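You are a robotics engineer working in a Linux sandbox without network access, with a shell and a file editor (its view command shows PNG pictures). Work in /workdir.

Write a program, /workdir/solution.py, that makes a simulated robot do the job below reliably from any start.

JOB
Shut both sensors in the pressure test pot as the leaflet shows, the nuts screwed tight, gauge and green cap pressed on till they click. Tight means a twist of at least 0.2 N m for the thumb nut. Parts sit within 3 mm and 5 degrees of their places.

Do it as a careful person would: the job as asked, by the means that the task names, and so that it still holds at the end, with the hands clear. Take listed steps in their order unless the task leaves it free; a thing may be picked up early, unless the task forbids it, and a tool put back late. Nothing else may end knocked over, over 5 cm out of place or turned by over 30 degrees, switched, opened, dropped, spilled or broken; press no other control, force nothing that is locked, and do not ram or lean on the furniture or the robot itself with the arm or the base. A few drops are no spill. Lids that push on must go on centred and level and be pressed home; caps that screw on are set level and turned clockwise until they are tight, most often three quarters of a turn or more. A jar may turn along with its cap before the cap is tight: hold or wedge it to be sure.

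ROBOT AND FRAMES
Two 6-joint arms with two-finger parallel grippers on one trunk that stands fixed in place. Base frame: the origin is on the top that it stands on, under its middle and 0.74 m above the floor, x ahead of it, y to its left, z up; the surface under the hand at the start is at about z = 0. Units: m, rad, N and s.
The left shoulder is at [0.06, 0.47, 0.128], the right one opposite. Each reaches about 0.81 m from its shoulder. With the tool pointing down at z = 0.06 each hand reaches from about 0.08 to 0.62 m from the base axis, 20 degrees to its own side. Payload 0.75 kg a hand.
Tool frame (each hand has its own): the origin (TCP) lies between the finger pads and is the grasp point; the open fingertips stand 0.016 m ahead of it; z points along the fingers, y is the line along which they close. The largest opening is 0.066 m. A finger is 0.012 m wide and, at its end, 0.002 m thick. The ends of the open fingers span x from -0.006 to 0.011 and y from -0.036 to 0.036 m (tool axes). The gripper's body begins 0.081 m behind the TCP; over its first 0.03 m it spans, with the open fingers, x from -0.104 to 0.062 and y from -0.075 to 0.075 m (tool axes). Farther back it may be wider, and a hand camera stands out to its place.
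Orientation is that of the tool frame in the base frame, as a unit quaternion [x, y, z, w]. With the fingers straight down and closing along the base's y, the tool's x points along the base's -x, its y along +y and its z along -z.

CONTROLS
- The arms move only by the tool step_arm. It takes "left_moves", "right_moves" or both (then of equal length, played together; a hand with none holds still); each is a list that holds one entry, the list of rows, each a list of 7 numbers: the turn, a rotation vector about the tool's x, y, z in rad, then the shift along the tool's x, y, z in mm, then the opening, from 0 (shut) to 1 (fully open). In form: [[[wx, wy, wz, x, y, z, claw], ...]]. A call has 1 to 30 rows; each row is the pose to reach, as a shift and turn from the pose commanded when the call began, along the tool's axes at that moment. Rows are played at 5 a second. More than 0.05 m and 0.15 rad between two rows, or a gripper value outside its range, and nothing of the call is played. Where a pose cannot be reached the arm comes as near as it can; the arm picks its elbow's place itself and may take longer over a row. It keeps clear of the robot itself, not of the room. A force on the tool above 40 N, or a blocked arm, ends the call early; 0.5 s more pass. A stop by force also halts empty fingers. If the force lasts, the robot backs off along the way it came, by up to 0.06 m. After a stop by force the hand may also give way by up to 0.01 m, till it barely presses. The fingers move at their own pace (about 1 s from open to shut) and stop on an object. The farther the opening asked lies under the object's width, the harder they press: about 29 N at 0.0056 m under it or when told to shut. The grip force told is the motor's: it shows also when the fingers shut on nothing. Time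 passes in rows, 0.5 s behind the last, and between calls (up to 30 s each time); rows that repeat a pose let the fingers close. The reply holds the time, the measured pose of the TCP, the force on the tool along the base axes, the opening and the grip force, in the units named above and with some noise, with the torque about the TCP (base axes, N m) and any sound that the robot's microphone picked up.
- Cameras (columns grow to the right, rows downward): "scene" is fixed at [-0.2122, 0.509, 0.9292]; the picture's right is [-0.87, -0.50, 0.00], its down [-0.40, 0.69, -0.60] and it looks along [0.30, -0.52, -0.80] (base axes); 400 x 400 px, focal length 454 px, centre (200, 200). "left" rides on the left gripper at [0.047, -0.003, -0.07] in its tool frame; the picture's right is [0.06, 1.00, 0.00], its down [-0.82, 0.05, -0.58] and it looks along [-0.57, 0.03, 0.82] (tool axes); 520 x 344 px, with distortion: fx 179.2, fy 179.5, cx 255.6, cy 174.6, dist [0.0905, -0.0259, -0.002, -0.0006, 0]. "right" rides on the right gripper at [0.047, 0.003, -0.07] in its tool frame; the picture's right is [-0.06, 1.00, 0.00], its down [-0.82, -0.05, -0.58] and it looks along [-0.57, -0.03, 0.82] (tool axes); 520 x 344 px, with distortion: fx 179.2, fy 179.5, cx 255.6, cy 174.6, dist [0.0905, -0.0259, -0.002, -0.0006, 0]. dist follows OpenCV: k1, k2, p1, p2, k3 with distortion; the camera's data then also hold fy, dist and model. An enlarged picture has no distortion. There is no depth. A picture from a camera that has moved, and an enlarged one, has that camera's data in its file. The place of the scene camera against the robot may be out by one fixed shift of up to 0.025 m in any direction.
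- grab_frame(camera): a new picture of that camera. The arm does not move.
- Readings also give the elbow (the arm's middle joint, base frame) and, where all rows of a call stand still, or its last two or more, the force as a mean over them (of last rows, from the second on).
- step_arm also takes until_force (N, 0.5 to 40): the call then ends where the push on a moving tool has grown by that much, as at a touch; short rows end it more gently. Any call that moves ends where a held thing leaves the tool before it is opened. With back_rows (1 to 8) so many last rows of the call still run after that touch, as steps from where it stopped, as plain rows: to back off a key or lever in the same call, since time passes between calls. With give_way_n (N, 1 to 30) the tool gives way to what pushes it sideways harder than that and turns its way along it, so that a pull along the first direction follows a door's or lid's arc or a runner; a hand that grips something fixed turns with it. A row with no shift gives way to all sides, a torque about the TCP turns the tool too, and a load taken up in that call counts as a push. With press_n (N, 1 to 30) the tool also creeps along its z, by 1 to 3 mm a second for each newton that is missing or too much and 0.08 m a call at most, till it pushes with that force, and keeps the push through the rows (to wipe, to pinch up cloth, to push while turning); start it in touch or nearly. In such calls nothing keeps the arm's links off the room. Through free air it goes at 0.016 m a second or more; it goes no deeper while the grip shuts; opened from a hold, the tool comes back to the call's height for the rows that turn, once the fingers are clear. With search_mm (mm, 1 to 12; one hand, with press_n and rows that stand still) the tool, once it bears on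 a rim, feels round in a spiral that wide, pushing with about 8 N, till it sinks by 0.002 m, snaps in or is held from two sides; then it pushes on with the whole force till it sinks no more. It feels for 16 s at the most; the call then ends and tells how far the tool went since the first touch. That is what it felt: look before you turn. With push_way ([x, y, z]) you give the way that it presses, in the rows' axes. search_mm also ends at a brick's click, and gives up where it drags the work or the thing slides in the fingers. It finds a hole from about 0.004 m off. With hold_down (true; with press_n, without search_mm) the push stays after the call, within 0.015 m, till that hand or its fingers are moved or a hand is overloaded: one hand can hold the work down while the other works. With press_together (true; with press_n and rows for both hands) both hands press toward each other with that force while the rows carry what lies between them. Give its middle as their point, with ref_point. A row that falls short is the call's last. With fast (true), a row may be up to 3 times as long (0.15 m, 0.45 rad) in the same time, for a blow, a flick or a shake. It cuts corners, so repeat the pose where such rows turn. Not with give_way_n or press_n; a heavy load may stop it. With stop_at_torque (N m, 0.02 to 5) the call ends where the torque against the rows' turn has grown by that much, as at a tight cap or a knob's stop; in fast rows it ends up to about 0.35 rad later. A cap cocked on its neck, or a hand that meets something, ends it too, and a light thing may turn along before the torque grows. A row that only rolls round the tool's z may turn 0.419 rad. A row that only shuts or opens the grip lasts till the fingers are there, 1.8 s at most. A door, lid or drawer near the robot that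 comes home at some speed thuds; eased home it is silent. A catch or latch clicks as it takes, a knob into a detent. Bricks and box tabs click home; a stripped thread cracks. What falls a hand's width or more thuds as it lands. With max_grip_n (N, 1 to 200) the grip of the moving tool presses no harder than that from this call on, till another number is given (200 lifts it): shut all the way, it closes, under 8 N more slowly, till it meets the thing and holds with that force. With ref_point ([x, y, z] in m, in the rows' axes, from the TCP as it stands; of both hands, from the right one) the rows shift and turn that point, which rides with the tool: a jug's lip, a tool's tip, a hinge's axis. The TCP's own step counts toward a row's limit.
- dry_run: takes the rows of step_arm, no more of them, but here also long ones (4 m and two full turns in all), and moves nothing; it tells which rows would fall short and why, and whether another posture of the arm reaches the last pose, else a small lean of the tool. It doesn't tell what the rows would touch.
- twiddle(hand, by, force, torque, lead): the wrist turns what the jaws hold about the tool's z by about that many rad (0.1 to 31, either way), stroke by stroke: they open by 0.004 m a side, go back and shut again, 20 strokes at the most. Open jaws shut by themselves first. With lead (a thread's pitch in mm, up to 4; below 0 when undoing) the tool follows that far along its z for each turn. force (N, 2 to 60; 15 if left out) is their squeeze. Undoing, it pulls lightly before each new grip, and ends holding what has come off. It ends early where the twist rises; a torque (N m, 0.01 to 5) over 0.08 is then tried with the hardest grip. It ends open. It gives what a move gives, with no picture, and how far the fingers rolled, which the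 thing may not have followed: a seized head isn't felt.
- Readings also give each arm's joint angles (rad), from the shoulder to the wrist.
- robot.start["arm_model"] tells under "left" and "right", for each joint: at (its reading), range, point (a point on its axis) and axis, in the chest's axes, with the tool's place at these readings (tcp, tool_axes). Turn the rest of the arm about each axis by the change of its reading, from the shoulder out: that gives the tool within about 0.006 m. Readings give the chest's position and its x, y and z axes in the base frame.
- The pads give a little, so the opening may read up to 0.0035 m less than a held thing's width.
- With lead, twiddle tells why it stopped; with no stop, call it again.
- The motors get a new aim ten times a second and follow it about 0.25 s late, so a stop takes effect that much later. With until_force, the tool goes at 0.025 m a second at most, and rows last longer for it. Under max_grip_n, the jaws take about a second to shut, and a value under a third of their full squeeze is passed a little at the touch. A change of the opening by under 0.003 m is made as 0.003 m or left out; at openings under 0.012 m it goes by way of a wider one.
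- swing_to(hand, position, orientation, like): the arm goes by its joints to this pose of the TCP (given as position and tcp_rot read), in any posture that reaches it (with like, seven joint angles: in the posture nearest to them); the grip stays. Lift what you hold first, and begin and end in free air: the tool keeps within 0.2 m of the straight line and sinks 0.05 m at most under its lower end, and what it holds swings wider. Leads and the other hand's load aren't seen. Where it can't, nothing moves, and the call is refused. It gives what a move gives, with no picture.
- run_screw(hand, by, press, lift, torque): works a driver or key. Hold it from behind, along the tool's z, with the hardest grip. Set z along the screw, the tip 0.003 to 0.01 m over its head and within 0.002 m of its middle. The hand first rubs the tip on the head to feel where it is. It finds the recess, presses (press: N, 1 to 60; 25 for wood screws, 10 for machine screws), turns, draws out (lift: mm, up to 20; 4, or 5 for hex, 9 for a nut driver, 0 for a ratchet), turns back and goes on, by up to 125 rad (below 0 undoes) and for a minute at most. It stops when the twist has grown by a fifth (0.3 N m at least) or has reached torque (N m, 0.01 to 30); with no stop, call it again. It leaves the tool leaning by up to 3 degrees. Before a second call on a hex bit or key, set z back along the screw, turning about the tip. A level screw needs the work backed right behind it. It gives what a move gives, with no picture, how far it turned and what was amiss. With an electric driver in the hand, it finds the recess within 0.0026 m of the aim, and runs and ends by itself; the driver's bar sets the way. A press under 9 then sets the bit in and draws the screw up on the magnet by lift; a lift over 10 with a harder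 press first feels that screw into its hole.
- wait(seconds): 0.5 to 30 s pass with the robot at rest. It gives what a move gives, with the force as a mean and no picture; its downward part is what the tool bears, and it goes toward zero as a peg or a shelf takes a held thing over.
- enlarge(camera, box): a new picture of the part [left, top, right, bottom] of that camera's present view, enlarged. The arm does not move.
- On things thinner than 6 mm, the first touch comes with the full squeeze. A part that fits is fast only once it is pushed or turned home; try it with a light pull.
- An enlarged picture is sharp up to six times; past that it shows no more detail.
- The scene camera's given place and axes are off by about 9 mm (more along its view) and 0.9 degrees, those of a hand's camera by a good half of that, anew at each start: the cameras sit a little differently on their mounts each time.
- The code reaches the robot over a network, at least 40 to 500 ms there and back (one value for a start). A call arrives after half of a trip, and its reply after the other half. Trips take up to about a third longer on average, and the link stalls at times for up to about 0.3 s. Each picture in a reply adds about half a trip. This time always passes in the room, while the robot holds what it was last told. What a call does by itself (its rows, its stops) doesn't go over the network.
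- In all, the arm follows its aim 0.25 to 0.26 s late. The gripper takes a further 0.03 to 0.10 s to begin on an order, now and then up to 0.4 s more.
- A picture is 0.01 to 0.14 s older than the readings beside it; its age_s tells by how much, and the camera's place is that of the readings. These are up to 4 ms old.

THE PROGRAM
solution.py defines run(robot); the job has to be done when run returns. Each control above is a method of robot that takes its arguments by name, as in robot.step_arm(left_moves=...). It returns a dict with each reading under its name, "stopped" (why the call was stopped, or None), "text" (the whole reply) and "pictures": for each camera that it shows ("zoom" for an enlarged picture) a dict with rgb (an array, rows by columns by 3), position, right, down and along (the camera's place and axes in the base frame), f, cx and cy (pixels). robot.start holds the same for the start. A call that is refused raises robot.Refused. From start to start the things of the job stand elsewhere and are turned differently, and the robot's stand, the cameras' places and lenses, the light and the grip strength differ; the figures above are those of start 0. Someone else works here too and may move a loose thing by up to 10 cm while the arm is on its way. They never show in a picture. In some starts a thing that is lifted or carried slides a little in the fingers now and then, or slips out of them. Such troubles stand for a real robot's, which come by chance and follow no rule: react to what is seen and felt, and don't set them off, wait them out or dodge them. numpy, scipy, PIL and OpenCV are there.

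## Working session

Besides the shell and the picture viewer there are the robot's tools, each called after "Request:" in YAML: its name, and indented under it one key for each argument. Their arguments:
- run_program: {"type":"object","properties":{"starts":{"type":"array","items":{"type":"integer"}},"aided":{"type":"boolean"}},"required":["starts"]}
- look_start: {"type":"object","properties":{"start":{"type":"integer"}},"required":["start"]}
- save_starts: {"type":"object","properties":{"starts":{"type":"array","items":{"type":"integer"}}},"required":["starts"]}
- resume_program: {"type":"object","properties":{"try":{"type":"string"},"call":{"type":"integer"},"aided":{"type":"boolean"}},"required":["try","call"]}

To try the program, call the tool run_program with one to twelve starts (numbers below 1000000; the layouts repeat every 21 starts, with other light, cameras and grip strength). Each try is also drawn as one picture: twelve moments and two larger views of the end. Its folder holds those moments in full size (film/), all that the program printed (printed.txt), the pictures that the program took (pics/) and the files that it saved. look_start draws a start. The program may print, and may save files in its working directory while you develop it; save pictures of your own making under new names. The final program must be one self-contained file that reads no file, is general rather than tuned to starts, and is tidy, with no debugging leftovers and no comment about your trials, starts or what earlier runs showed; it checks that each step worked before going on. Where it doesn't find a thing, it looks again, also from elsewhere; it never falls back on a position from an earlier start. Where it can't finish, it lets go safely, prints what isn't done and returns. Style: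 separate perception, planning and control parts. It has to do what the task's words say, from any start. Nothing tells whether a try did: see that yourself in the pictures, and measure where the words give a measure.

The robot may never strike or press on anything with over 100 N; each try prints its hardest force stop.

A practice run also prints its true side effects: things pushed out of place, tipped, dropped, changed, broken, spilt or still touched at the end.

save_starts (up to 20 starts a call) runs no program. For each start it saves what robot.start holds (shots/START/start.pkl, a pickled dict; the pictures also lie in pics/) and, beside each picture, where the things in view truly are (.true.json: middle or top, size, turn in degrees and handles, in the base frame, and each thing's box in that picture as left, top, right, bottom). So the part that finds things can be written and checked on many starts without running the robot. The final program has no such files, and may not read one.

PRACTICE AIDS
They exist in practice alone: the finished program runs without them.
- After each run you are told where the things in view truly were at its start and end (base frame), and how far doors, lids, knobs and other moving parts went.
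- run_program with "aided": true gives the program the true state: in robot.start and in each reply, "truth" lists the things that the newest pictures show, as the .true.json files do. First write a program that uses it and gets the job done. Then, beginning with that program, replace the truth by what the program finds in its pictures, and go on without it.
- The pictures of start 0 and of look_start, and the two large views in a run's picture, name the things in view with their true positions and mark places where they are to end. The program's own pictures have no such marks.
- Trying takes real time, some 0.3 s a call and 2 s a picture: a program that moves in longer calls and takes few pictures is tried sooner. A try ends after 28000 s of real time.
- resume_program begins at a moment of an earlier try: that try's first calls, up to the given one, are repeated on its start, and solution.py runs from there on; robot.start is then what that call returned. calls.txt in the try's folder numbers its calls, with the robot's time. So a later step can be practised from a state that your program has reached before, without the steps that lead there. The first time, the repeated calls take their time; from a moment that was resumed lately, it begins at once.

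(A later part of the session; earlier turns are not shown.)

```bash
cd /workdir; cat src/e_planning.py src/f_control.py
```

```text
# ======================================================================
# Planning: grasps, viewpoints and paths that keep clear of everything.
# ======================================================================

DOWN = turn(y=np.pi)


class Trouble(Exception):
    """A step cannot go on as planned."""


class Room:
    """All that one arm has to keep clear of."""

    FAR = 40.0

    def __init__(self, belief, hand, ignore=(), reserved=()):
        self.belief, self.hand, self.chain = belief, hand, belief.chains[hand]
        carried = belief.carried_by(hand)
        self.load = [(belief.mean[name], belief.parts[name]) for name in carried]
        self.things = [(belief.where(name), shape) for name, shape in belief.parts.items()
                       if name not in carried and name not in ignore] + belief.clutter
        self.robot = MAST + list(reserved)
        if other_than(hand) not in ignore:
            self.robot += belief.arm_bodies(other_than(hand))
        self.pedestal = belief.limbs(hand, self.chain.home)[0]
        self.foot = pose(self.chain.shoulder * (1, 1, 0)), ARM_FOOT

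    def gap(self, T, shape, bodies):
        gap = min(self.FAR, apply(T, shape.points)[:, 2].min())
        for B, body in bodies:
            gap = gap_between(T, shape, B, body, gap)
        return gap

    def gaps(self, q, opening):
        """The clearances of the fingers, of the rest of the arm, and of what the hand carries."""
        T, bodies = self.belief.tool_at(self.hand, q), self.things + self.robot
        fingers, palm = gripper(round(opening))
        _, upper_arm, forearm = self.belief.limbs(self.hand, q)
        own = [self.pedestal, upper_arm]
        read = self.chain.forward(q)[0]
        tips, body = (gap_between(read, shape, *self.foot, self.gap(T, shape, bodies + own))
                      for shape in (fingers, palm))
        load = min([self.FAR] + [self.gap(T @ held, shape, bodies + own + [self.foot]) for held, shape in self.load])
        return np.array([tips, min(body, self.gap(*forearm, bodies)), load])

    def strain(self, q):
        """How awkward a posture is: near a joint's limit, stretched out, or with a straight wrist."""
        wrist = self.chain.forward(q)[2][4]
        stretch = length(wrist - self.chain.shoulder)
        margin = min(self.chain.margin(q), abs(q[4]) - 0.25)
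        if margin < 0.1 or stretch > 597:
            return np.inf
        return max(0.0, 0.45 - margin) * 6 + (max(0.0, stretch - 530) / 35) ** 2

    def cost(self, T, opening, low, high, daring=0.0, way=UP):
        """How bad it is to work between these heights over T; `daring` takes from the clearances that are due."""
        total = 0.0
        for height in np.linspace(low, high, 2 + int(high - low) // 60):
            q = self.belief.joints_for(self.hand, pose(height * way) @ T)
            if q is None or self.strain(q) == np.inf:
                return np.inf
            fingers, arm, _ = self.gaps(q, opening)
            if fingers < 0.3 - daring or arm < 3 - daring:
                return np.inf
            total = max(total, self.strain(q) + max(0.0, 3 - fingers) + (max(0.0, 25 - arm) / 9) ** 2)
        return total

    def sweep(self, T, opening, rise):
        """The widest span of the wrist's roll through which the hand is clear at T, and the strain over T."""
        q, raised = (self.belief.joints_for(self.hand, shift(z=height) @ T) for height in (0, rise))
        if q is None or raised is None:
            return 0.0, 0.0, np.inf
        rolls = np.linspace(-2.7, 2.7, 19)
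        clear = [np.all(self.gaps(self.chain.rolled(q, roll), opening)[:2] > (0.3, 12)) for roll in rolls]
        spans = [[roll for roll, _ in group] for free, group in itertools.groupby(zip(rolls, clear), lambda x: x[1]) if free]
        widest = max(spans, key=len, default=[0.0])
        return widest[0], widest[-1], max(self.strain(self.chain.rolled(posture, 0.0)) for posture in (q, raised))

    def is_clear(self, path, opening, needed):
        for a, b in zip(path, path[1:]):
            count = int(np.abs(b - a) @ (500, 500, 400, 200, 250, 120) / 18) + 1
            for k in sorted(range(1, count + 1), key=lambda k: -(k & -k)):
                if np.any(self.gaps(a + (b - a) * k / count, opening) < needed):
                    return False
        return True

    def raised(self, q, height):
        """The posture with the tool lifted to this height, and drawn in as far as that takes."""
        T = self.belief.tool_at(self.hand, q)
        inward = unit((self.chain.shoulder - T[:3, 3]) * (1, 1, 0))
        for back in range(0, 200, 20):
            lifted = self.belief.joints_for(self.hand, pose(max(0, height - T[2, 3]) * UP + back * inward) @ T, q)
            if lifted is not None and self.strain(lifted) < 3:
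                return lifted
        return q

    def route(self, goal, opening):
        """Joint waypoints to the goal: up, across and down, as low as is safe."""
        start = self.belief.joints[self.hand]
        ends = np.minimum(self.gaps(start, opening), self.gaps(goal, opening))
        if self.gaps(goal, opening).min() < 0:
            raise Trouble('the %s hand has no room where it has to go' % self.hand)
        lowest = min(self.belief.tool_at(self.hand, q)[2, 3] for q in (start, goal))
        rng = np.random.default_rng(0)
        for margin in (24, 14, 7):
            needed = np.minimum(margin, ends - 2)
            for rise in (0, 30, 60, 90, 120, 160, 200, 250):
                path = [start, self.raised(start, lowest + rise), self.raised(goal, lowest + rise), goal]
                if self.is_clear(path, opening, needed):
                    return path[1:]
        for _ in range(60):
            first, last = (self.raised(q, rng.uniform(100, 330)) for q in (start, goal))
            via = first + (last - first) * rng.uniform(0, 1, 6)
            via[[1, 2, 4]] = self.chain.home[[1, 2, 4]] + rng.normal(0, 0.3, 3)
            path = [start, first, via, last, goal]
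            if self.chain.margin(via) > 0.1 and self.is_clear(path, opening, needed):
                return path[1:]
        raise Trouble('the %s hand has no clear way' % self.hand)

    def viewpoint(self, target, distances, elevations, heading=None, turns=(0, 20, -20, 40, -40)):
        """A free posture from which the hand's camera sees the target; the first choices are preferred."""
        if heading is None:
            heading = bearing(target - self.chain.shoulder)
        eye = self.belief.mean[self.hand + ' camera'][:3, 3]
        choices = sorted(itertools.product(*map(enumerate, (distances, elevations, turns))),
                         key=lambda choice: sum(rank for rank, _ in choice))
        for (_, distance), (_, elevation), (_, swing) in choices:
            way = heading + swing * DEG
            sight = compass(way) * np.cos(elevation * DEG) - UP * np.sin(elevation * DEG)
            T = pose(target - distance * sight) @ turn(z=way) @ DOWN @ turn(y=(elevation - 72) * DEG) @ pose(-eye)
            q = self.belief.joints_for(self.hand, T)
            if q is not None and self.strain(q) < 1 and self.gaps(q, OPEN).min() >= 30:
                return q
        return None


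def way_back(chain, T):
    """The tool's way from T, for each mm of height: along the fingers where the arm's foot overhangs, else up."""
    return T[:3, 2] / T[2, 2] if length((T[:3, 3] - chain.shoulder)[:2]) < 155 and T[2, 2] < -0.5 else UP


def way_out(belief, name):
    """The shifts that lift a gripped part. From under the rim of the arm's foot it is first drawn out."""
    hand = belief.parents[name]
    chain, T = belief.chains[hand], belief.where(name)
    spokes = (apply(T, belief.parts[name].points) - chain.shoulder) * (1, 1, 0)
    depth = ARM_FOOT.high[0] - np.linalg.norm(spokes, axis=1).min()
    way = way_back(chain, belief.where(hand))
    return [9 * UP + depth * unit(spokes.mean(axis=0)), 23 * way] if depth > 0 else [32 * way]


def fingers_down(way, lean):
    """The tool's pose with its fingertips at the origin, turned and leaning by so many degrees."""
    return turn(z=way * DEG) @ DOWN @ turn(y=lean * DEG) @ pose(-FINGERTIP)


class Handling:
    """How a kind of part is taken: the fingertips go to one of `points`, best the first, and close along one of
    `bearings`. The part looks the same `folds` times in a turn."""

    def __init__(self, width, points, bearings=(0, 180), leans=(0, 15, -15, 22, -22, 30, -30, 38, -38, 43), folds=24,
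                 spare=14.0, slack=8.0, headroom=55.0):
        self.width, self.folds, self.headroom = width, folds, headroom
        self.opening, self.loose = min(OPEN, width + spare), width + min(spare, slack)
        self.styles = sorted(
            (((lean / 15) ** 2 * 0.5 + (abs(wrap(way, 180)) / 15 if folds == 2 else 0)
              + length(np.subtract(point, points[0])) / 10, shift(*point) @ fingers_down(way, lean))
             for point, way, lean in itertools.product(points, bearings, leans)), key=lambda style: style[0])

    def spins(self):
        return [turn(z=2 * np.pi * k / self.folds) for k in range(self.folds)]


HANDLING = {
    'base': Handling(6.0, [RODS[0] + 50 * UP], range(0, 360, 30), (0,), folds=1, headroom=110),
    'lower seal': Handling(7.0, [(0, 49, 2.0)], leans=(-9,), folds=36),
    'cradle': Handling(7.2, [(x, 0, 14.5) for x in (0, 7, 14, 21)], leans=(0, 3, -3, 8, -8, 17, -17), folds=2,
                       spare=7.5, slack=5),
    'sensor': Handling(8.5, [(0, 0, 51)], (0, 180, 20, 200, -20, 160, 45, 225, -45, 135), folds=2, slack=4),
    'barrel': Handling(4.7, [(0, 47.65, 72)]),
    'upper seal': Handling(8.6, [(0, 49.7, 3.0)], leans=(0, 10, -10)),
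    'lid': Handling(21.8, [(0, 0, 19)], range(0, 120, 20), folds=3),
    'nut': Handling(24.7, [(0, 0, 5)], [0]),
    'gauge': Handling(49.8, [(0, 0, 25)], [0]),
    'cap': Handling(13.4, [(0, 0, 7)], [0], (15, 20, -25, -30, 30, -35, 45, -45, -55), folds=36),
}


class Seat:
    """A part's place in the pot's frame. It comes down from `rise` above it, may first touch at `rim`,
    and goes without force as far as `drop`. Let go, it stays at `rest`."""

    def __init__(self, place, rise, rim, drop=0.0, rest=0.0, clicks=False, tipped=0.0):
        self.place, self.rise, self.rim, self.drop, self.rest = place, rise, rim, drop, rest
        self.clicks, self.tipped = clicks, tipped
        self.lowest = 0.0 if clicks else drop + 0.5

    def tipping(self, grasp):
        """How the part is tipped about the fingertips as it comes down: its far side hangs lower."""
        grip = apply(grasp, FINGERTIP) * (1, 1, 0)
        return pose(grip) @ turn(*np.cross(unit(grip), UP) * self.tipped * DEG) @ pose(-grip)


NUTS = ['nut 1', 'nut 2', 'nut 3']
SEATS = {
    'lower seal': Seat(shift(z=14), 128, 12, 11.2, tipped=4.5),
    'cradle': Seat(shift(z=26), 116, 3),
    'sensor 1': Seat(shift(y=SLOT, z=33), 109, 13),
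    'sensor 2': Seat(shift(y=-SLOT, z=33), 109, 13),
    'barrel': Seat(shift(z=20), 122, 6),
    'upper seal': Seat(shift(z=104.3), 38, 5.9, 3.8),
    'lid': Seat(shift(z=107.8), 35, 16.2),
    **{name: Seat(shift(*rod[:2], 121.0), 28, 9.0, 5.8, 6.0) for name, rod in zip(NUTS, RODS)},
    'gauge': Seat(shift(z=132.0), 35, 10.8, 1.8, clicks=True),
    'cap': Seat(shift(*INLET[:2], 24.1), 25, 11, 7.5, clicks=True),
}
ON_TABLE = Seat(np.eye(4), 30, 0)
IN_HOLDER = ('sensor', 'gauge')


def plan_transfer(belief, name, place, seat, source=None, daring=0.0):
    """The best hand, its pose against the part, and the part's pose at its place; or None."""
    handling, source = HANDLING[kind_of(name)], belief.where(name) if source is None else source
    spins, best, lowest = handling.spins(), None, np.inf
    for hand in HANDS:
        room = Room(belief, hand, ignore=(name, other_than(hand)))
        for awkwardness, style in handling.styles:
            if awkwardness >= lowest:
                break
            taking = [room.cost(T, handling.opening, 0, handling.headroom, daring, way_back(room.chain, T))
                      for T in (source @ spin @ style for spin in spins)]
            if awkwardness + min(taking) >= lowest:
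                continue
            putting = [room.cost(place @ spin @ seat.tipping(style) @ style, handling.loose, seat.lowest, seat.rise)
                       for spin in spins]
            for (first, cost), (last, more) in itertools.product(zip(spins, taking), zip(spins, putting)):
                roll = wrap(bearing((place @ last)[:3, 0]) - bearing((source @ first)[:3, 0]))
                total = awkwardness + cost + more + 0.1 * abs(roll)
                if total < lowest:
                    best, lowest = (hand, first @ style, place @ last @ inverse(first)), total
    return best


def has_room(belief, name, T, margin):
    """Whether the part at T would be this far from the mast and from all else on the table."""
    others = [(belief.where(other), shape) for other, shape in belief.parts.items() if other != name]
    return all(gap_between(T, belief.parts[name], *body, margin) >= margin for body in MAST + belief.clutter + others)


def table_spots(belief, name, place, seat):
    """Free poses for a part on the table, from which it can be brought to its place: close by, or near the pot."""
    T = belief.where(name)
    here = shift(*T[:2, 3]) @ turn(z=bearing(T[:3, 0]))
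    close = [pose(far * compass(way * DEG)) @ here for far in (18, 28, 40) for way in range(0, 360, 30)]
    yaws = (0, 90, 45, 135) if HANDLING[kind_of(name)].folds == 2 else (0,)
    grid = sorted((shift(x, y) @ turn(z=yaw * DEG) for x in range(100, 380, 35) for y in range(-315, 350, 35)
                   for yaw in yaws), key=lambda spot: length(spot[:2, 3] - (220, 0)))
    for spots, margin in ((close, 5), (grid, 50), (grid, 20)):
        for spot in itertools.islice((spot for spot in spots if has_room(belief, name, spot, margin)), 24):
            if plan_transfer(belief, name, place, seat, spot):
                yield spot


def plan_relay(belief, name, place, seat, daring=0.0):
    """A transfer to a spot on the table from which the part can be brought to its place; or None."""
    spots = itertools.islice(table_spots(belief, name, place, seat), 8)
    return next(filter(None, (plan_transfer(belief, name, spot, ON_TABLE, daring=daring) for spot in spots)), None)


def plan_parking(belief, name, place, seat):
    """A pose on the table for a held part, from which it can be brought to its place; or None."""
    poses = (plan_placing(belief, name, spot, ON_TABLE) for spot in table_spots(belief, name, place, seat))
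    return next((T for T in poses if T is not None), None)


def plan_placing(belief, name, place, seat):
    """The best pose at its place for a part as it sits in the hand; or None."""
    handling, hand = HANDLING[kind_of(name)], belief.parents[name]
    room, grasp = Room(belief, hand, ignore=(other_than(hand),)), inverse(belief.mean[name])
    poses = [place @ spin for spin in handling.spins()]
    costs = [room.cost(T @ seat.tipping(grasp) @ grasp, handling.loose, seat.lowest, seat.rise, daring=3.0)
             + 2 * (T is not poses[0]) for T in poses]
    return poses[np.argmin(costs)] if min(costs) < np.inf else None


def plan_tamping(belief, name):
    """The best hand and its pose in the pot's frame to press a ring down, near the ring's highest side; or None."""
    seat, base = SEATS[name], belief.where('base')
    highest, top = bearing(-belief.between('base', name)[:3, 2]), SHAPES[name].high[2] + 1.5
    best, lowest = None, np.inf
    for hand in HANDS:
        room = Room(belief, hand, ignore=(name, other_than(hand)))
        for aside, way, lean in itertools.product((0, 15, -15, 30, -30), (0, 180, 90, 270), (0, 10, -10, 20, -20)):
            T = (seat.place @ turn(z=highest + aside * DEG) @ shift(49.5 if way % 180 else 52, 0, top)
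                 @ fingers_down(way, lean))
            awkwardness = (aside / 20) ** 2 + (lean / 15) ** 2
            if awkwardness < lowest:
                total = awkwardness + room.cost(base @ T, 0, 0, seat.rise)
                if total < lowest:
                    best, lowest = (hand, T), total
    return best


# ======================================================================
# Control: moving soft joints with friction to where they are wanted.
# ======================================================================

class Friction:
    """How far a joint's aim must lead the joint before it moves, either way. Learnt while moving."""

    SCATTER = 3e-3

    def __init__(self):
        self.state = np.c_[np.zeros(6), np.ones(6)]
        self.cov = np.tile(np.diag([0.005 ** 2, 0.35 ** 2]), (6, 1, 1))

    @staticmethod
    def usual(reach, ways):
        sag = np.array([0, -0.04 * reach, -6.0, 0, 0, 0])
        return (sag + ways * np.array([1.8, 7 + 0.022 * reach, 8.0, 3.5, 4.0, 3.0])) * 1e-3

    def lead(self, reach, ways):
        return self.state[:, 0] + self.state[:, 1] * self.usual(reach, ways)

    def forget(self, amount):
        self.cov[:, 0, 0] += amount ** 2
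        self.cov[:, 1, 1] += 0.02 ** 2

    def learn(self, reach, ways, shortfall):
        rows = np.c_[np.ones(6), self.usual(reach, ways)] * (ways != 0)[:, None]
        shared = np.einsum('jab,jb->ja', self.cov, rows)
        gain = shared / ((shared * rows).sum(axis=1) + self.SCATTER ** 2)[:, None]
        self.state += gain * shortfall[:, None]
        self.state = np.clip(self.state, (-0.012, 0.5), (0.012, 1.8))
        self.cov -= gain[:, :, None] * shared[:, None, :]


class Arm:
    """Drives one arm. Rows count from the commanded pose, so that pose is kept track of."""

    GIVE = np.array([23, 3.8, 4.2, 80, 27, 80]) * 1e-6  # rad for each N mm on a joint

    def __init__(self, robot, belief, hand, arms):
        self.robot, self.belief, self.hand, self.arms = robot, belief, hand, arms
        self.chain, self.friction = belief.chains[hand], Friction()
        self.command = self.chain.forward(self.joints)[0]
        self.opening, self.reply, self.heard, self.stop = OPEN, robot.start, '', ''

    @property
    def joints(self):
        return self.belief.joints[self.hand]

    @property
    def tool(self):
        return self.belief.where(self.hand)

    @property
    def width(self):
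        return self.belief.openings[self.hand]

    @property
    def wound(self):
        return self.chain.handed * self.joints[5]

    @property
    def bears(self):
        """Whether the tool rests on something."""
        return self.reply[self.hand + '_contact_force'][2] > 6.5

    def lead(self, q, ways=0):
        return self.friction.lead(self.reach(q), ways)

    def reach(self, q):
        return length((self.chain.forward(q)[0][:3, 3] - self.chain.shoulder)[:2])

    def joints_for(self, T, afresh=False):
        """The joints for a pose: near the present ones, or worked out afresh."""
        q = self.belief.joints_for(self.hand, T, None if afresh else self.joints)
        if q is None or self.chain.margin(q) < 0:
            raise Trouble('the %s hand cannot reach' % self.hand)
        return q

    def take(self, reply):
        self.reply = reply
        self.heard += str(reply.get('heard') or '')
        self.belief.sense(reply)

    def anchor(self):
        """Commands the present pose outright, after which the commanded pose is known."""
        T = self.chain.forward(self.joints + self.lead(self.joints))[0]
        try:
            self.take(self.robot.swing_to(
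                hand=self.hand, position=(T[:3, 3] / 1000).tolist(),
                orientation=Rotation.from_matrix(T[:3, :3]).as_quat().tolist(),
                like=np.insert(self.joints, 2, 0.0).tolist()))
        except self.robot.Refused:
            T = self.chain.forward(self.joints)[0]
        self.command = T

    def play(self, aims, **options):
        """Plays joint aims as rows; tells whether all of them ran."""
        poses = []
        for aim in aims:
            before = poses[-1] if poses else self.command
            step = step_of(inverse(before) @ self.chain.forward(aim)[0])
            count = int(max(length(step[:3]) / 0.14, length(step[3:]) / 47)) + 1
            poses += [before @ step_pose(step * (k + 1) / count) for k in range(count)]
        return self.play_poses(poses, **options)

    def play_poses(self, poses, **options):
        while poses:
            turned = [length(step_of(inverse(self.command) @ T)[:3]) > 2.8 for T in poses[:30]] + [True]
            batch, poses = poses[:turned.index(True)], poses[turned.index(True):]
            rows = [step_of(inverse(self.command) @ T).tolist() + [self.opening / OPEN] for T in batch]
            self.take(self.robot.step_arm(**{self.hand + '_moves': [rows]}, **options))
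            self.command, self.stop = batch[-1], self.reply['stopped'] or ''
            if self.stop:
                for arm in self.arms.values():
                    arm.anchor()
                return False
            if 'out of reach' in self.reply['text']:
                self.anchor()
                raise Trouble('the %s hand cannot reach' % self.hand)
        return True

    def follow(self, path, free=True):
        """Leads the joints along a path, each by its friction, and eases off at the end."""
        start, aims, ways, run = self.joints, [], np.zeros(6), np.zeros(6)
        for before, q in zip([start] + path[:-1], path):
            turned = (np.abs(q - before) > 1e-4) & (np.sign(q - before) != ways)
            ways, run = np.where(turned, np.sign(q - before), ways), np.where(turned, 0, run) + np.abs(q - before)
            aims += [q + self.lead(q, ways)] if aims else [before + self.lead(q, ways), q + self.lead(q, ways)]
        goal = path[-1]
        done = self.play(aims + [aims[-1], goal + self.lead(goal)])
        self.friction.forget(1e-3 + 4e-3 * min(1.0, length(goal - start)))
        if done and free and not self.bears:
            self.friction.learn(self.reach(goal), ways * (run > 4e-3), goal - self.joints)
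        return done

    def travel(self, waypoints, pace=35.0):
        """Goes by joint waypoints, easing in and out of each, at about `pace` mm a row."""
        path = []
        for a, b in zip([self.joints] + waypoints, waypoints):
            step = step_of(inverse(self.chain.forward(a)[0]) @ self.chain.forward(b)[0])
            count = int(1.4 * max(length(step[3:]), 270 * np.abs(b - a).max()) / pace) + 2
            if np.abs(b - a).max() > 1e-3:
                path += [a + (b - a) * (1 - np.cos(np.pi * k / count)) / 2 for k in range(1, count + 1)]
        if path and not self.follow(path):
            raise Trouble('the %s arm was stopped on its way' % self.hand)

    def go(self, goal, ignore=()):
        self.travel(Room(self.belief, self.hand, ignore).route(goal, self.width))

    def line(self, start, end, pace):
        """The joints along a straight line between two poses of the tool."""
        step = step_of(inverse(start) @ end)
        count = int(max(length(step[3:]), 200 * length(step[:3])) / pace) + 1
        return [self.joints_for(start @ step_pose(step * k / count)) for k in range(1, count + 1)]

    def glide(self, T, pace=10.0, free=True):
        return self.follow(self.line(self.tool, T, pace), free)

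    def approach(self, T, beyond=0.0, free=True, way=UP):
        """Backs off and comes down to T, and on `beyond` it, dragging every joint the same way each time."""
        q = self.joints_for(T)
        rise = self.joints_for(pose(8 * way) @ T) - q
        J = self.chain.forward(q)[1]
        ways = np.where(np.abs(rise) > 2e-3, np.sign(rise), np.where(T[2, :3] @ J[3:] < -50, -1, 1))
        back = ways * np.maximum(np.abs(rise), (6e-3, 10e-3, 8e-3, 7e-3, 8e-3, 10e-3))
        deeper = self.line(T, shift(z=-beyond) @ T, 3.0) if beyond else []
        return self.follow([q + back, q + back, q + back / 2, q] + deeper, free)

    def miss(self, T):
        """How far the fingertips are from where they would be with the tool at T, and the angle between."""
        return apply(self.tool, FINGERTIP) - apply(T, FINGERTIP), length(step_of(inverse(T) @ self.tool)[:3])

    def settle(self, T, within, way=UP):
        """Repeats the approach until the fingertips are this near their aim sideways."""
        for _ in range(7):
            if not self.approach(T, way=way):
                raise Trouble('the %s arm was stopped' % self.hand)
            offset, angle = self.miss(T)
            if self.bears and offset[2] > 3:
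                raise Trouble('the %s hand meets something' % self.hand)
            if self.bears and offset[2] > -1 and length(offset[:2]) < 1 + within:
                self.relax()
                return True
            if length(offset[:2]) < within and abs(offset[2]) < 0.5 + 1.5 * within and angle < 0.004 + 0.006 * within:
                return True
        return False

    def push(self, T, force, point):
        """Aims at T and leans on from there, so that a point of the tool presses straight down."""
        q = self.joints_for(T)
        tool, J, _ = self.chain.forward(q)
        torques = J.T @ np.r_[np.cross(point, -tool[2, :3]), -tool[2, :3]] * force
        aim = q + self.lead(q, np.sign(self.joints_for(shift(z=-3) @ T) - q)) + self.GIVE * torques
        step = step_of(inverse(self.command) @ self.chain.forward(aim)[0])
        return self.play_poses([self.command @ step_pose(step * min(1, k / 4)) for k in range(1, 6)])

    def relax(self):
        """Stops pressing on whatever the tool touches."""
        self.play([self.joints + self.lead(self.joints)] * 2)

    def roll(self, angle, pace=0.41, about=(0, 0, 0), **options):
        """Lets the fingers reach their opening, then turns the tool about its axis or one beside it."""
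        count = int(abs(angle) / pace) + 1
        return self.play_poses([self.command @ pose(about) @ turn(z=angle * k / count) @ inverse(pose(about))
                                for k in range(count + 1)], **options)

    def set_opening(self, opening, **options):
        if opening != self.opening:
            self.opening = opening
            self.play_poses([self.command], **options)
```

```bash
cd /workdir; cat src/d_finder.py; awk '/^\[72[0-9]\|/,/^\[737\|/' runs/047_start32/log.txt | cut -c1-220 | head -50
```

```text
# ======================================================================
# Perception: finding parts on the table by their colour and footprint.
# ======================================================================

# Each colour's range against the table: lightness, red against green, blue against green.
COLOURS = {
    'table': ((-0.5, -0.035, -0.05), (0.4, 0.04, 0.04)),
    'grey': ((-0.65, -0.09, 0.055), (1, 0.02, 0.25)),
    'white': ((0.02, -0.09, 0.055), (1, 0.02, 0.25)),
    'black': ((-3, -0.12, -0.1), (-0.62, 0.13, 0.28)),
    'red': ((-2, 0.5, -0.25), (0.5, 2, 0.3)),
    'blue': ((-2, -2, 0.35), (0.6, -0.25, 2)),
    'green': ((-2, -2, -2), (0.4, -0.25, -0.1)),
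    'yellow': ((-2, -0.05, -2), (0.8, 0.4, -0.3)),
    'glass': ((-0.8, -0.33, 0.0), (0.3, -0.055, 0.17)),
    'wood': ((-1.1, 0.08, -0.3), (0.3, 0.27, 0.0)),
}


class Footprint:
    """How a part looks from above: a patch of colour at a height, with none of it beyond `margin`.

    `size` is a ring's two radii, or a rectangle's two sides if it has `yaws`. Its
    `marks` are spots of a skin that tell how it is turned. It is sought up to `slant` from straight down."""

    CELL = 2.5

    def __init__(self, colour, height, size, margin, yaws=0, marks=None, slant=50):
        self.colour, self.height, self.marks, self.slant = colour, height, marks, slant
        self.yaws = np.arange(max(yaws, 1)) * np.pi / max(yaws, 1)
        extent = int(((np.hypot(*size) / 2 if yaws else size[1]) + margin + 12) / self.CELL)
        x, y = np.meshgrid(*[np.arange(-extent, extent + 1) * self.CELL] * 2)
        self.stencils = []
        for yaw in self.yaws:
            if yaws:
                beyond = np.maximum(np.abs(x * np.cos(yaw) + y * np.sin(yaw)) - size[0] / 2,
                                    np.abs(y * np.cos(yaw) - x * np.sin(yaw)) - size[1] / 2)
            else:
                beyond = np.maximum(np.hypot(x, y) - size[1], size[0] - np.hypot(x, y))
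            masks = beyond <= 0, (beyond > margin) & (beyond < margin + 9)
            self.stencils.append([(mask / mask.sum()).astype(np.float32) for mask in masks])


FOOTPRINTS = {
    'base': Footprint('grey', 14, (-1, 72), 5, marks=('brass', [INLET + 20 * UP])),
    'lid': Footprint('blue', 13, (16, 71), 5, marks=('hole', [rod + 13.2 * UP for rod in RODS])),
    'barrel': Footprint('glass', 45, (38, 54), 26),
    'upper seal': Footprint('red', 6, (45.5, 54), 4),
    'lower seal': Footprint('black', 12, (45.5, 52.5), 4),
    'cradle': Footprint('yellow', 14, (74, 42), 6, yaws=18),
    'gauge': Footprint('white', 48, (-1, 21), 3, slant=42),
    'sensor': Footprint('black', 27, (62, 12), 6, yaws=18, slant=35),
    'nut': Footprint('yellow', 10, (4, 12), 6, slant=42),
    'cap': Footprint('green', 9, (-1, 6), 6, slant=42),
}
FEET = {'lower seal': 9.0, 'gauge': 5.0, 'sensor': 4.0}
STOCK = ['base', 'lid', 'upper seal', 'lower seal', 'cradle', 'barrel', 'gauge', 'sensor 1', 'sensor 2',
         'nut 1', 'nut 2', 'nut 3', 'cap']


class Overlook:
    """What a whole picture shows of the table."""

    RANGE = 420.0
    COARSE = 4

    def __init__(self, belief, view):
        self.view, self.camera = view, belief.where(view.frame)
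        self.height = self.camera[2, 3]
        tone = view.tone[::self.COARSE, ::self.COARSE]
        rows, columns = np.indices(tone.shape[:2])
        rays = view.rays(np.c_[columns.ravel(), rows.ravel()] * float(self.COARSE))
        depth = cast(belief.blockers(), self.camera, rays)[0]
        rays = rays @ self.camera[:3, :3].T
        ground = self.camera[:3, 3] - rays * self.height / np.minimum(rays[:, 2:], -1e-3)
        near = np.isinf(depth) & (np.abs(ground[:, :2] - (180, 0)) < (200, 420)).all(axis=1)
        self.table = np.median(tone.reshape(-1, 3)[near if near.sum() > 200 else np.isinf(depth)], axis=0)
        tops = np.where(np.isinf(depth), 0, self.height + rays[:, 2] * np.minimum(depth, 1e4))
        tops = cv2.dilate(tops.reshape(rows.shape).astype(np.float32), np.ones((3, 3)))
        self.tops = cv2.resize(tops, tuple(view.size), interpolation=cv2.INTER_NEAREST)

    def mask(self, colour):
        low, high = COLOURS[colour]
        return np.all((self.view.tone > self.table + low) & (self.view.tone < self.table + high), axis=2)

    def read(self, image, points):
        """The image at these points, and whether nothing known hides them."""
        local = apply(inverse(self.camera), points)
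        pixels = self.view.pixels(local)
        shown = (local[..., 2] > 20) & self.view.holds(pixels, 1) & (sample(self.tops, pixels) <= points[..., 2] + 1)
        return sample(image.astype(np.float32), pixels) * shown, shown.astype(np.float32)

    def is_steep(self, points, slant):
        """Whether these points are seen within `slant` degrees of straight down."""
        return np.linalg.norm(points[..., :2] - self.camera[:2, 3], axis=-1) < np.tan(slant * DEG) * self.height

    def candidates(self, footprint, foot):
        """The poses at which the picture best matches a footprint, with their scores."""
        steps = np.arange(-self.RANGE, self.RANGE, footprint.CELL)
        x, y = np.meshgrid(steps, steps)
        points = np.dstack([x + self.camera[0, 3], y + self.camera[1, 3], np.full_like(x, footprint.height)])
        coloured, shown = self.read(self.mask(footprint.colour), points)
        ground = self.read(self.mask('table') | (self.mask('wood') & bool(foot)), points)[0]
        scores = []
        for patch, border in footprint.stencils:
            inside, seen, outside, bare, rim = (
                cv2.filter2D(image, -1, stencil, borderType=cv2.BORDER_CONSTANT) for image, stencil in
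                ((coloured, patch), (shown, patch), (coloured, border), (ground, border), (shown, border)))
            scores.append((inside / np.maximum(seen, 0.7) - outside / np.maximum(rim, 0.3))
                          * (rim > 0.4) * (bare > 0.45 * rim))
        best = np.max(scores, axis=0) * self.is_steep(points, footprint.slant)
        peaks = np.argwhere((best > 0.35) & (best == cv2.dilate(best, np.ones((9, 9)))))
        found = [(best[i, j], pose((*points[i, j, :2], foot))
                  @ turn(z=footprint.yaws[np.argmax([score[i, j] for score in scores])])) for i, j in peaks]
        return sorted(found, key=lambda candidate: -candidate[0])[:5]

    def turned_to_marks(self, T, skin, spots):
        """The pose turned so that the spots fall where the picture shows that skin best, or None."""
        poses = [T @ turn(z=angle) for angle in np.radians(np.arange(0, 360, 1.5))]
        strength = (self.view.tone - self.table) @ SKIN_WEIGHTS[SKIN_NUMBER[skin], :3]
        pixels = self.view.pixels(np.array([apply(inverse(self.camera) @ turned, spots) for turned in poses]))
        shown = self.view.holds(pixels) & (sample(self.tops, pixels) <= 1)
        values = sample(cv2.GaussianBlur(strength, (0, 0), 0.8), pixels)
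        if shown.mean() < 0.4:
            return None
        scores = ((values - np.median(values[shown])) * shown).sum(axis=1) / len(spots)
        return poses[np.argmax(scores)] if scores.max() > 0.2 else None

    def leaflet_votes(self, poses):
        """How well the leaflet's white face, with table around it, fits each of these poses."""
        face = [(x, -97 + 131 * up, 265 * up) for x in np.linspace(-195, 195, 7) for up in (0.05, 0.3, 0.6, 0.9)]
        around = [(x, -115, 0) for x in np.linspace(-195, 195, 7)]
        around += [(x, -97 + 131 * up, 265 * up) for x in (-228, 228) for up in (0.05, 0.2, 0.4, 0.6)]
        points = np.einsum('nij,kj->nki', poses[:, :3, :3], face + around) + poses[:, None, :3, 3]
        white, table, free = self.mask('grey'), self.mask('table'), self.tops < 1
        images = (1.5 * white - 1.5 * table - 0.5) * free, (1.2 * table - 0.8 * white) * free
        return np.concatenate([self.read(images[0], some[:, :len(face)])[0].sum(axis=1)
                               + self.read(images[1], some[:, len(face):])[0].sum(axis=1)
                               for some in np.array_split(points, len(points) // 20000 + 1)])


class Finder:
    """Enters parts into the belief when they are first seen, and drops those that other views deny."""

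    def __init__(self, belief, eyes):
        self.belief, self.eyes = belief, eyes
        self.votes = {}
        self.first_doubts = belief.cov.copy()

    def missing(self, names=STOCK):
        return [name for name in names if name not in self.belief.parts or self.votes[name] < 2]

    def distrust(self, name):
        """From now on the part counts as missing until it is seen again."""
        self.votes[name] = min(self.votes.get(name, 0), 1)
        self.eyes.denied.discard(name)

    def take_stock(self, view, names=STOCK):
        """Checks the parts that are known against a whole picture, and seeks those that are not."""
        belief, overlook = self.belief, Overlook(self.belief, view)
        for name in [name for name in STOCK if name in belief.parts]:
            fit = Fit(belief, view, name)
            if self.eyes.good(fit):
                fit.accept()
                self.votes[name] += 1
            elif fit.count >= 20 and fit.share < 0.3 and overlook.is_steep(belief.where(name)[:3, 3], 45) and name in names:
                self.votes[name] -= 1
                if self.votes[name] <= 0:
                    del belief.parts[name]
        overlook = Overlook(belief, view)
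        for name in names:
            if name not in belief.parts and (kind_of(name) != 'sensor' or 'holder' in belief.parts):
                if self.seek(overlook, name):
                    self.votes[name] = 1
                    overlook = Overlook(belief, view)
        if 'gauge' in belief.parts and 'holder' not in belief.parts:
            self.seek_holder(overlook)

    def review(self, views):
        """Goes through the pictures again from the present estimate: large first corrections leave errors."""
        belief = self.belief
        belief.cov = np.pad(self.first_doubts, (0, len(belief.cov) - len(self.first_doubts)))
        for name in belief.parts:
            T, foot = belief.where(name), FEET.get(kind_of(name), 0.0)
            upright = pose((*T[:2, 3], foot if T[2, 3] > foot - 6 else 0.0)) @ turn(z=bearing(T[:3, 0]))
            belief.put(name, upright, spread((0.2, 0.2, 3), (10, 10, 0.4)))
        for view in self.recalled(views):
            for name in sorted(belief.parts, key=lambda name: -self.votes[name]):
                self.eyes.confirm(view, name, near=True)

    def recalled(self, views):
        """These pictures, each with the arms believed to stand as they did then."""
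        belief = self.belief
        joints, openings = dict(belief.joints), belief.openings
        for view in views + [None]:
            for hand in HANDS:
                belief.move_joints(hand, (view.joints if view else joints)[hand])
            belief.openings = dict(view.openings) if view else openings
            if view:
                yield view

    def seek(self, overlook, name):
        belief, footprint = self.belief, FOOTPRINTS[kind_of(name)]
        for _, T in overlook.candidates(footprint, FEET.get(kind_of(name), 0.0)):
            if self.try_at(overlook, name, T, footprint) and self.has_room(name):
                return self.eyes.confirm(overlook.view, name) or not belief.parts.pop(name)
            belief.parts.pop(name, None)
        return False

    def has_room(self, name):
        """Whether the part is apart from the robot and from the other parts."""
        belief, T = self.belief, self.belief.where(name)
        others = [other for other in belief.parts if other not in (name, 'holder', 'leaflet')]
        bodies = MAST + [belief.limbs(hand, belief.joints[hand])[0] for hand in HANDS]
        bodies += [(belief.where(other), belief.parts[other]) for other in others]
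        return all(gap_between(T, belief.parts[name], *body, 1.0) > -2 for body in bodies)

    def try_at(self, overlook, name, T, footprint):
        """Enters the part at about T if its outline is there."""
        belief, view = self.belief, overlook.view
        doubt = spread((0.2, 0.2, 5), (30, 30, 4 if T[2, 3] else 0.4))
        for slack in (5.0, 2.0):
            belief.put(name, T, doubt)
            cov = belief.cov.copy()
            belief.tie(view.frame, name, slack)
            fit = Fit(belief, view, name)
            T = T @ step_pose(fit.step * (0, 0, 1, 1, 1, 0))
            belief.cov = cov
            if footprint.marks and slack > 2:
                T = overlook.turned_to_marks(T, *footprint.marks)
            if T is None or fit.count < 12:
                return False
        if not self.eyes.good(fit) or (footprint.marks and fit.marked < 0.4):
            return False
        belief.put(name, T, doubt)
        belief.tie(view.frame, name, 2.0)
        return True

    def seek_holder(self, overlook):
        """Enters the wooden holder and the sensors, which stand in it beside the gauge."""
        belief = self.belief
        backs = [(x - 46, y, 29) for x in (-57, -47, -15, -5) for y in (-17, 17)]
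        T = overlook.turned_to_marks(belief.where('gauge'), 'black', backs)
        if T is None or not overlook.is_steep(T[:3, 3], 42):
            return
        places = {'holder': shift(-46, 0, -5), 'sensor 1': shift(-77, 17, -1), 'sensor 2': shift(-77, -17, -1)}
        for name, place in places.items():
            belief.put(name, inverse(belief.where('gauge')) @ T @ place, spread((0.2, 0.2, 3), (1.5, 3, 1)), 'gauge')
            belief.attach(name, None)
        found = all(self.eyes.confirm(overlook.view, name) for name in ('sensor 1', 'sensor 2'))
        for name in places:
            self.votes[name] = 1
            if not found:
                del belief.parts[name]

    def place_leaflet(self, views):
        """Enters the leaflet where these pictures agree that it is; the last one shows it best."""
        grid = itertools.product(np.arange(-330, 640, 25), np.arange(-300, 301, 25), np.radians(np.arange(-40, 41, 10)))
        steps = np.array([(x, y, yaw + np.copysign(np.pi / 2, 150 - x)) for x, y, yaw in grid if abs(x - 150) > 220])
        overlooks = [Overlook(self.belief, view) for view in self.recalled(views)]
        for _ in range(2):
            poses = np.array([shift(x, y) @ turn(z=yaw) for x, y, yaw in steps])
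            votes = sum(overlook.leaflet_votes(poses) for overlook in overlooks)
            steps = steps[np.argmax(votes)] + list(itertools.product(
                np.arange(-24, 25, 6), np.arange(-40, 41, 10), np.radians(np.arange(-10, 11, 2))))
        if votes.max() > 15:
            self.belief.put('leaflet', poses[np.argmax(votes)], spread((0.3, 0.3, 3), (25, 8, 1)))
            self.eyes.confirm(views[-1], 'leaflet')
[721|1429s]   look right cap:52/1.00/2
[726|1436s]   look right cap:44/0.68/1
[726|1436s] held: width 12.4 vs plan [ 0.98 -0.49  0.11  0.63 -0.63 -0.93]
[729|1449s]   look right base:117/0.64/4 !cap:9/0.44/0
[730|1449s]   look left base:271/0.66/1 !cap:7/0.00/0 !gauge:24/0.12/0
[730|1449s] inspect cap [-0.31 -0.99 23.65] tilt 0.20 change [ 0.07  0.02 -0.02 -0.36 -0.52 -1.13]
[730|1449s] Trouble: the cap is not seen over the pot
[730|1449s] recover cap believed [110.71   7.8   47.96] right truth [([0.112, 0.01, 0.057], 1)]
[733|1452s]   look right cap:45/0.78/1
[735|1455s]   look right base:113/0.55/2 !cap:9/0.89/0
[736|1455s]   look left base:271/0.66/2 !cap:7/0.00/0 !gauge:24/0.12/0
[736|1455s] inspect cap [ 1.39 -1.03 24.68] tilt 0.09 change [ 0.14  0.06 -0.02 -0.68  0.12 -0.07]
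[736|1455s] Trouble: the cap is not seen over the pot
[736|1455s] recover cap believed [110.4    6.12  48.99] right truth [([0.112, 0.008, 0.058], 2)]
[739|1458s]   look right cap:44/0.77/1
[741|1461s]   look right base:111/0.66/0 !cap:9/0.78/0
[742|1461s]   look left base:272/0.65/1 !cap:7/0.00/0 !gauge:24/0.12/0
[742|1461s] inspect cap [ 1.55 -1.14 25.27] tilt 0.12 change [ 0.09 -0.04 -0.01 -0.69  0.03  0.21]
[742|1461s] Trouble: the cap is not seen over the pot
[742|1461s] recover cap believed [110.24   5.96  49.58] right truth [([0.112, 0.008, 0.059], 2)]
[745|1464s]   look right cap:44/0.73/0
[747|1467s]   look right base:115/0.54/4 !cap:10/0.70/0
[748|1467s]   look left base:273/0.71/1 !cap:7/0.00/0 !gauge:24/0.12/0
[748|1467s] inspect cap [-0.93 -1.81 24.57] tilt 0.29 change [ 0.34 -0.03  0.03 -0.31  0.78 -0.4 ]
[748|1467s] Trouble: the cap is not seen over the pot
[748|1467s] recover cap believed [109.86   8.51  48.88] right truth [([0.111, 0.011, 0.059], 2)]
[751|1470s]   look right cap:45/0.71/0
[753|1473s]   look right base:116/0.60/1 !cap:9/0.67/0
[754|1473s]   look left base:273/0.62/0 !cap:7/0.00/0 !gauge:24/0.12/0
[754|1473s] inspect cap [-0.81 -1.27 24.35] tilt 0.21 change [ 0.21 -0.08 -0.   -0.19  0.34 -0.31]
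[754|1473s] Trouble: the cap is not seen over the pot
[754|1473s] DONE? cap [-0.81 -1.27 24.35] tilt 0.2 yaw 130.1 truth {'centre': [0.112, 0.01, 0.058], 'yaw': -63.0, 'tilt': 2, 'foot_top_z': [0.051, 0.066]}
[754|1473s] Giving up: Trouble('all tries with the cap have failed')
[754|1473s] Traceback (most recent call last):
  File "solution.py", line 2353, in full
    try: job.do()
         ~~~~~~^^
  File "solution.py", line 1728, in do
    self.attempt(*self.steps[0][1:])
    ~~~~~~~~~~~~^^^^^^^^^^^^^^^^^^^^
  File "solution.py", line 2236, in <lambda>
    setattr(cls,name,lambda self,*a,**k: fn(orig,self,*a,**k))
                                         ~~^^^^^^^^^^^^^^^^^^
  File "solution.py", line 2312, in _
    try: orig(self,step,name)
         ~~~~^^^^^^^^^^^^^^^^
  File "solution.py", line 1739, in attempt
    raise Trouble('all tries with the %s have failed' % name)
<run_path>.Trouble: all tries with the cap have failed
```

```bash
cd /workdir; cat m.sh mont.py; ls runs/047_start32 | tail -30; ls runs/047_start32/pics | tail -30
```

```text
#!/bin/bash
# m.sh run cols n1 n2 ... : montage of fit pictures (f) or raw (prefix r)
python3 - "$@" <<'PY'
import sys,cv2,glob,numpy as np
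sys.path.insert(0,'/workdir')
if any(a[0]=='r' for a in sys.argv[3:]):
    from lab import replay
    R={n:r.get('file') for n,k,kw,r in replay(sys.argv[1])}
run=glob.glob('/workdir/runs/%s*'%sys.argv[1])[0]; cols=int(sys.argv[2]); ims=[]
for a in sys.argv[3:]:
    f=R[int(a[1:])] if a[0]=='r' else '%s/fit_%03d.jpg'%(run,int(a))
    im=cv2.imread(f); im=np.zeros((347,520,3),np.uint8) if im is None else im; im=cv2.resize(im,(520,347)) if im.shape[:2]!=(347,520) else im
    im=(255*(im/255.)**0.75).astype(np.uint8); cv2.putText(im,a,(3,14),0,0.5,(0,255,255),1); ims.append(im)
while len(ims)%cols: ims.append(ims[0]*0)
cv2.imwrite('/workdir/v/a.png',np.vstack([np.hstack(ims[i:i+cols]) for i in range(0,len(ims),cols)]))
PY
import sys
from PIL import Image, ImageDraw
def mont(files,out,cols=3,scale=1,label=True):
    ims=[Image.open(f).convert('RGB') if isinstance(f,str) else Image.fromarray(f) for f in files]
    w=max(i.width for i in ims);h=max(i.height for i in ims)
    w=int(w*scale);h=int(h*scale)
    rows=(len(ims)+cols-1)//cols
    M=Image.new('RGB',(w*cols,h*rows))
    for k,i in enumerate(ims):
        i=i.resize((int(i.width*scale),int(i.height*scale)),Image.LANCZOS)
        if label:
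            ImageDraw.Draw(i).text((3,3),files[k][-34:] if isinstance(files[k],str) else str(k),fill=(255,255,0))
        M.paste(i,((k%cols)*w,(k//cols)*h))
    M.save(out)
if __name__=='__main__':
    mont(sys.argv[4:],sys.argv[1],int(sys.argv[2]),float(sys.argv[3]))
fit_696.jpg
fit_700.jpg
fit_701.jpg
fit_705.jpg
fit_706.jpg
fit_713.jpg
fit_714.jpg
fit_718.jpg
fit_721.jpg
fit_726.jpg
fit_729.jpg
fit_730.jpg
fit_733.jpg
fit_735.jpg
fit_736.jpg
fit_739.jpg
fit_741.jpg
fit_742.jpg
fit_745.jpg
fit_747.jpg
fit_748.jpg
fit_751.jpg
fit_753.jpg
fit_754.jpg
fit_758.jpg
log.pkl
log.txt
pics
printed.txt
solution.py
789_zoom.json
789_zoom.png
790_zoom.json
790_zoom.png
793_zoom.json
793_zoom.png
795_zoom.json
795_zoom.png
796_zoom.json
796_zoom.png
799_zoom.json
799_zoom.png
801_zoom.json
801_zoom.png
802_zoom.json
802_zoom.png
805_zoom.json
805_zoom.png
808_zoom.json
808_zoom.png
809_zoom.json
809_zoom.png
812_zoom.json
812_zoom.png
814_zoom.json
814_zoom.png
815_zoom.json
815_zoom.png
819_zoom.json
819_zoom.png
```

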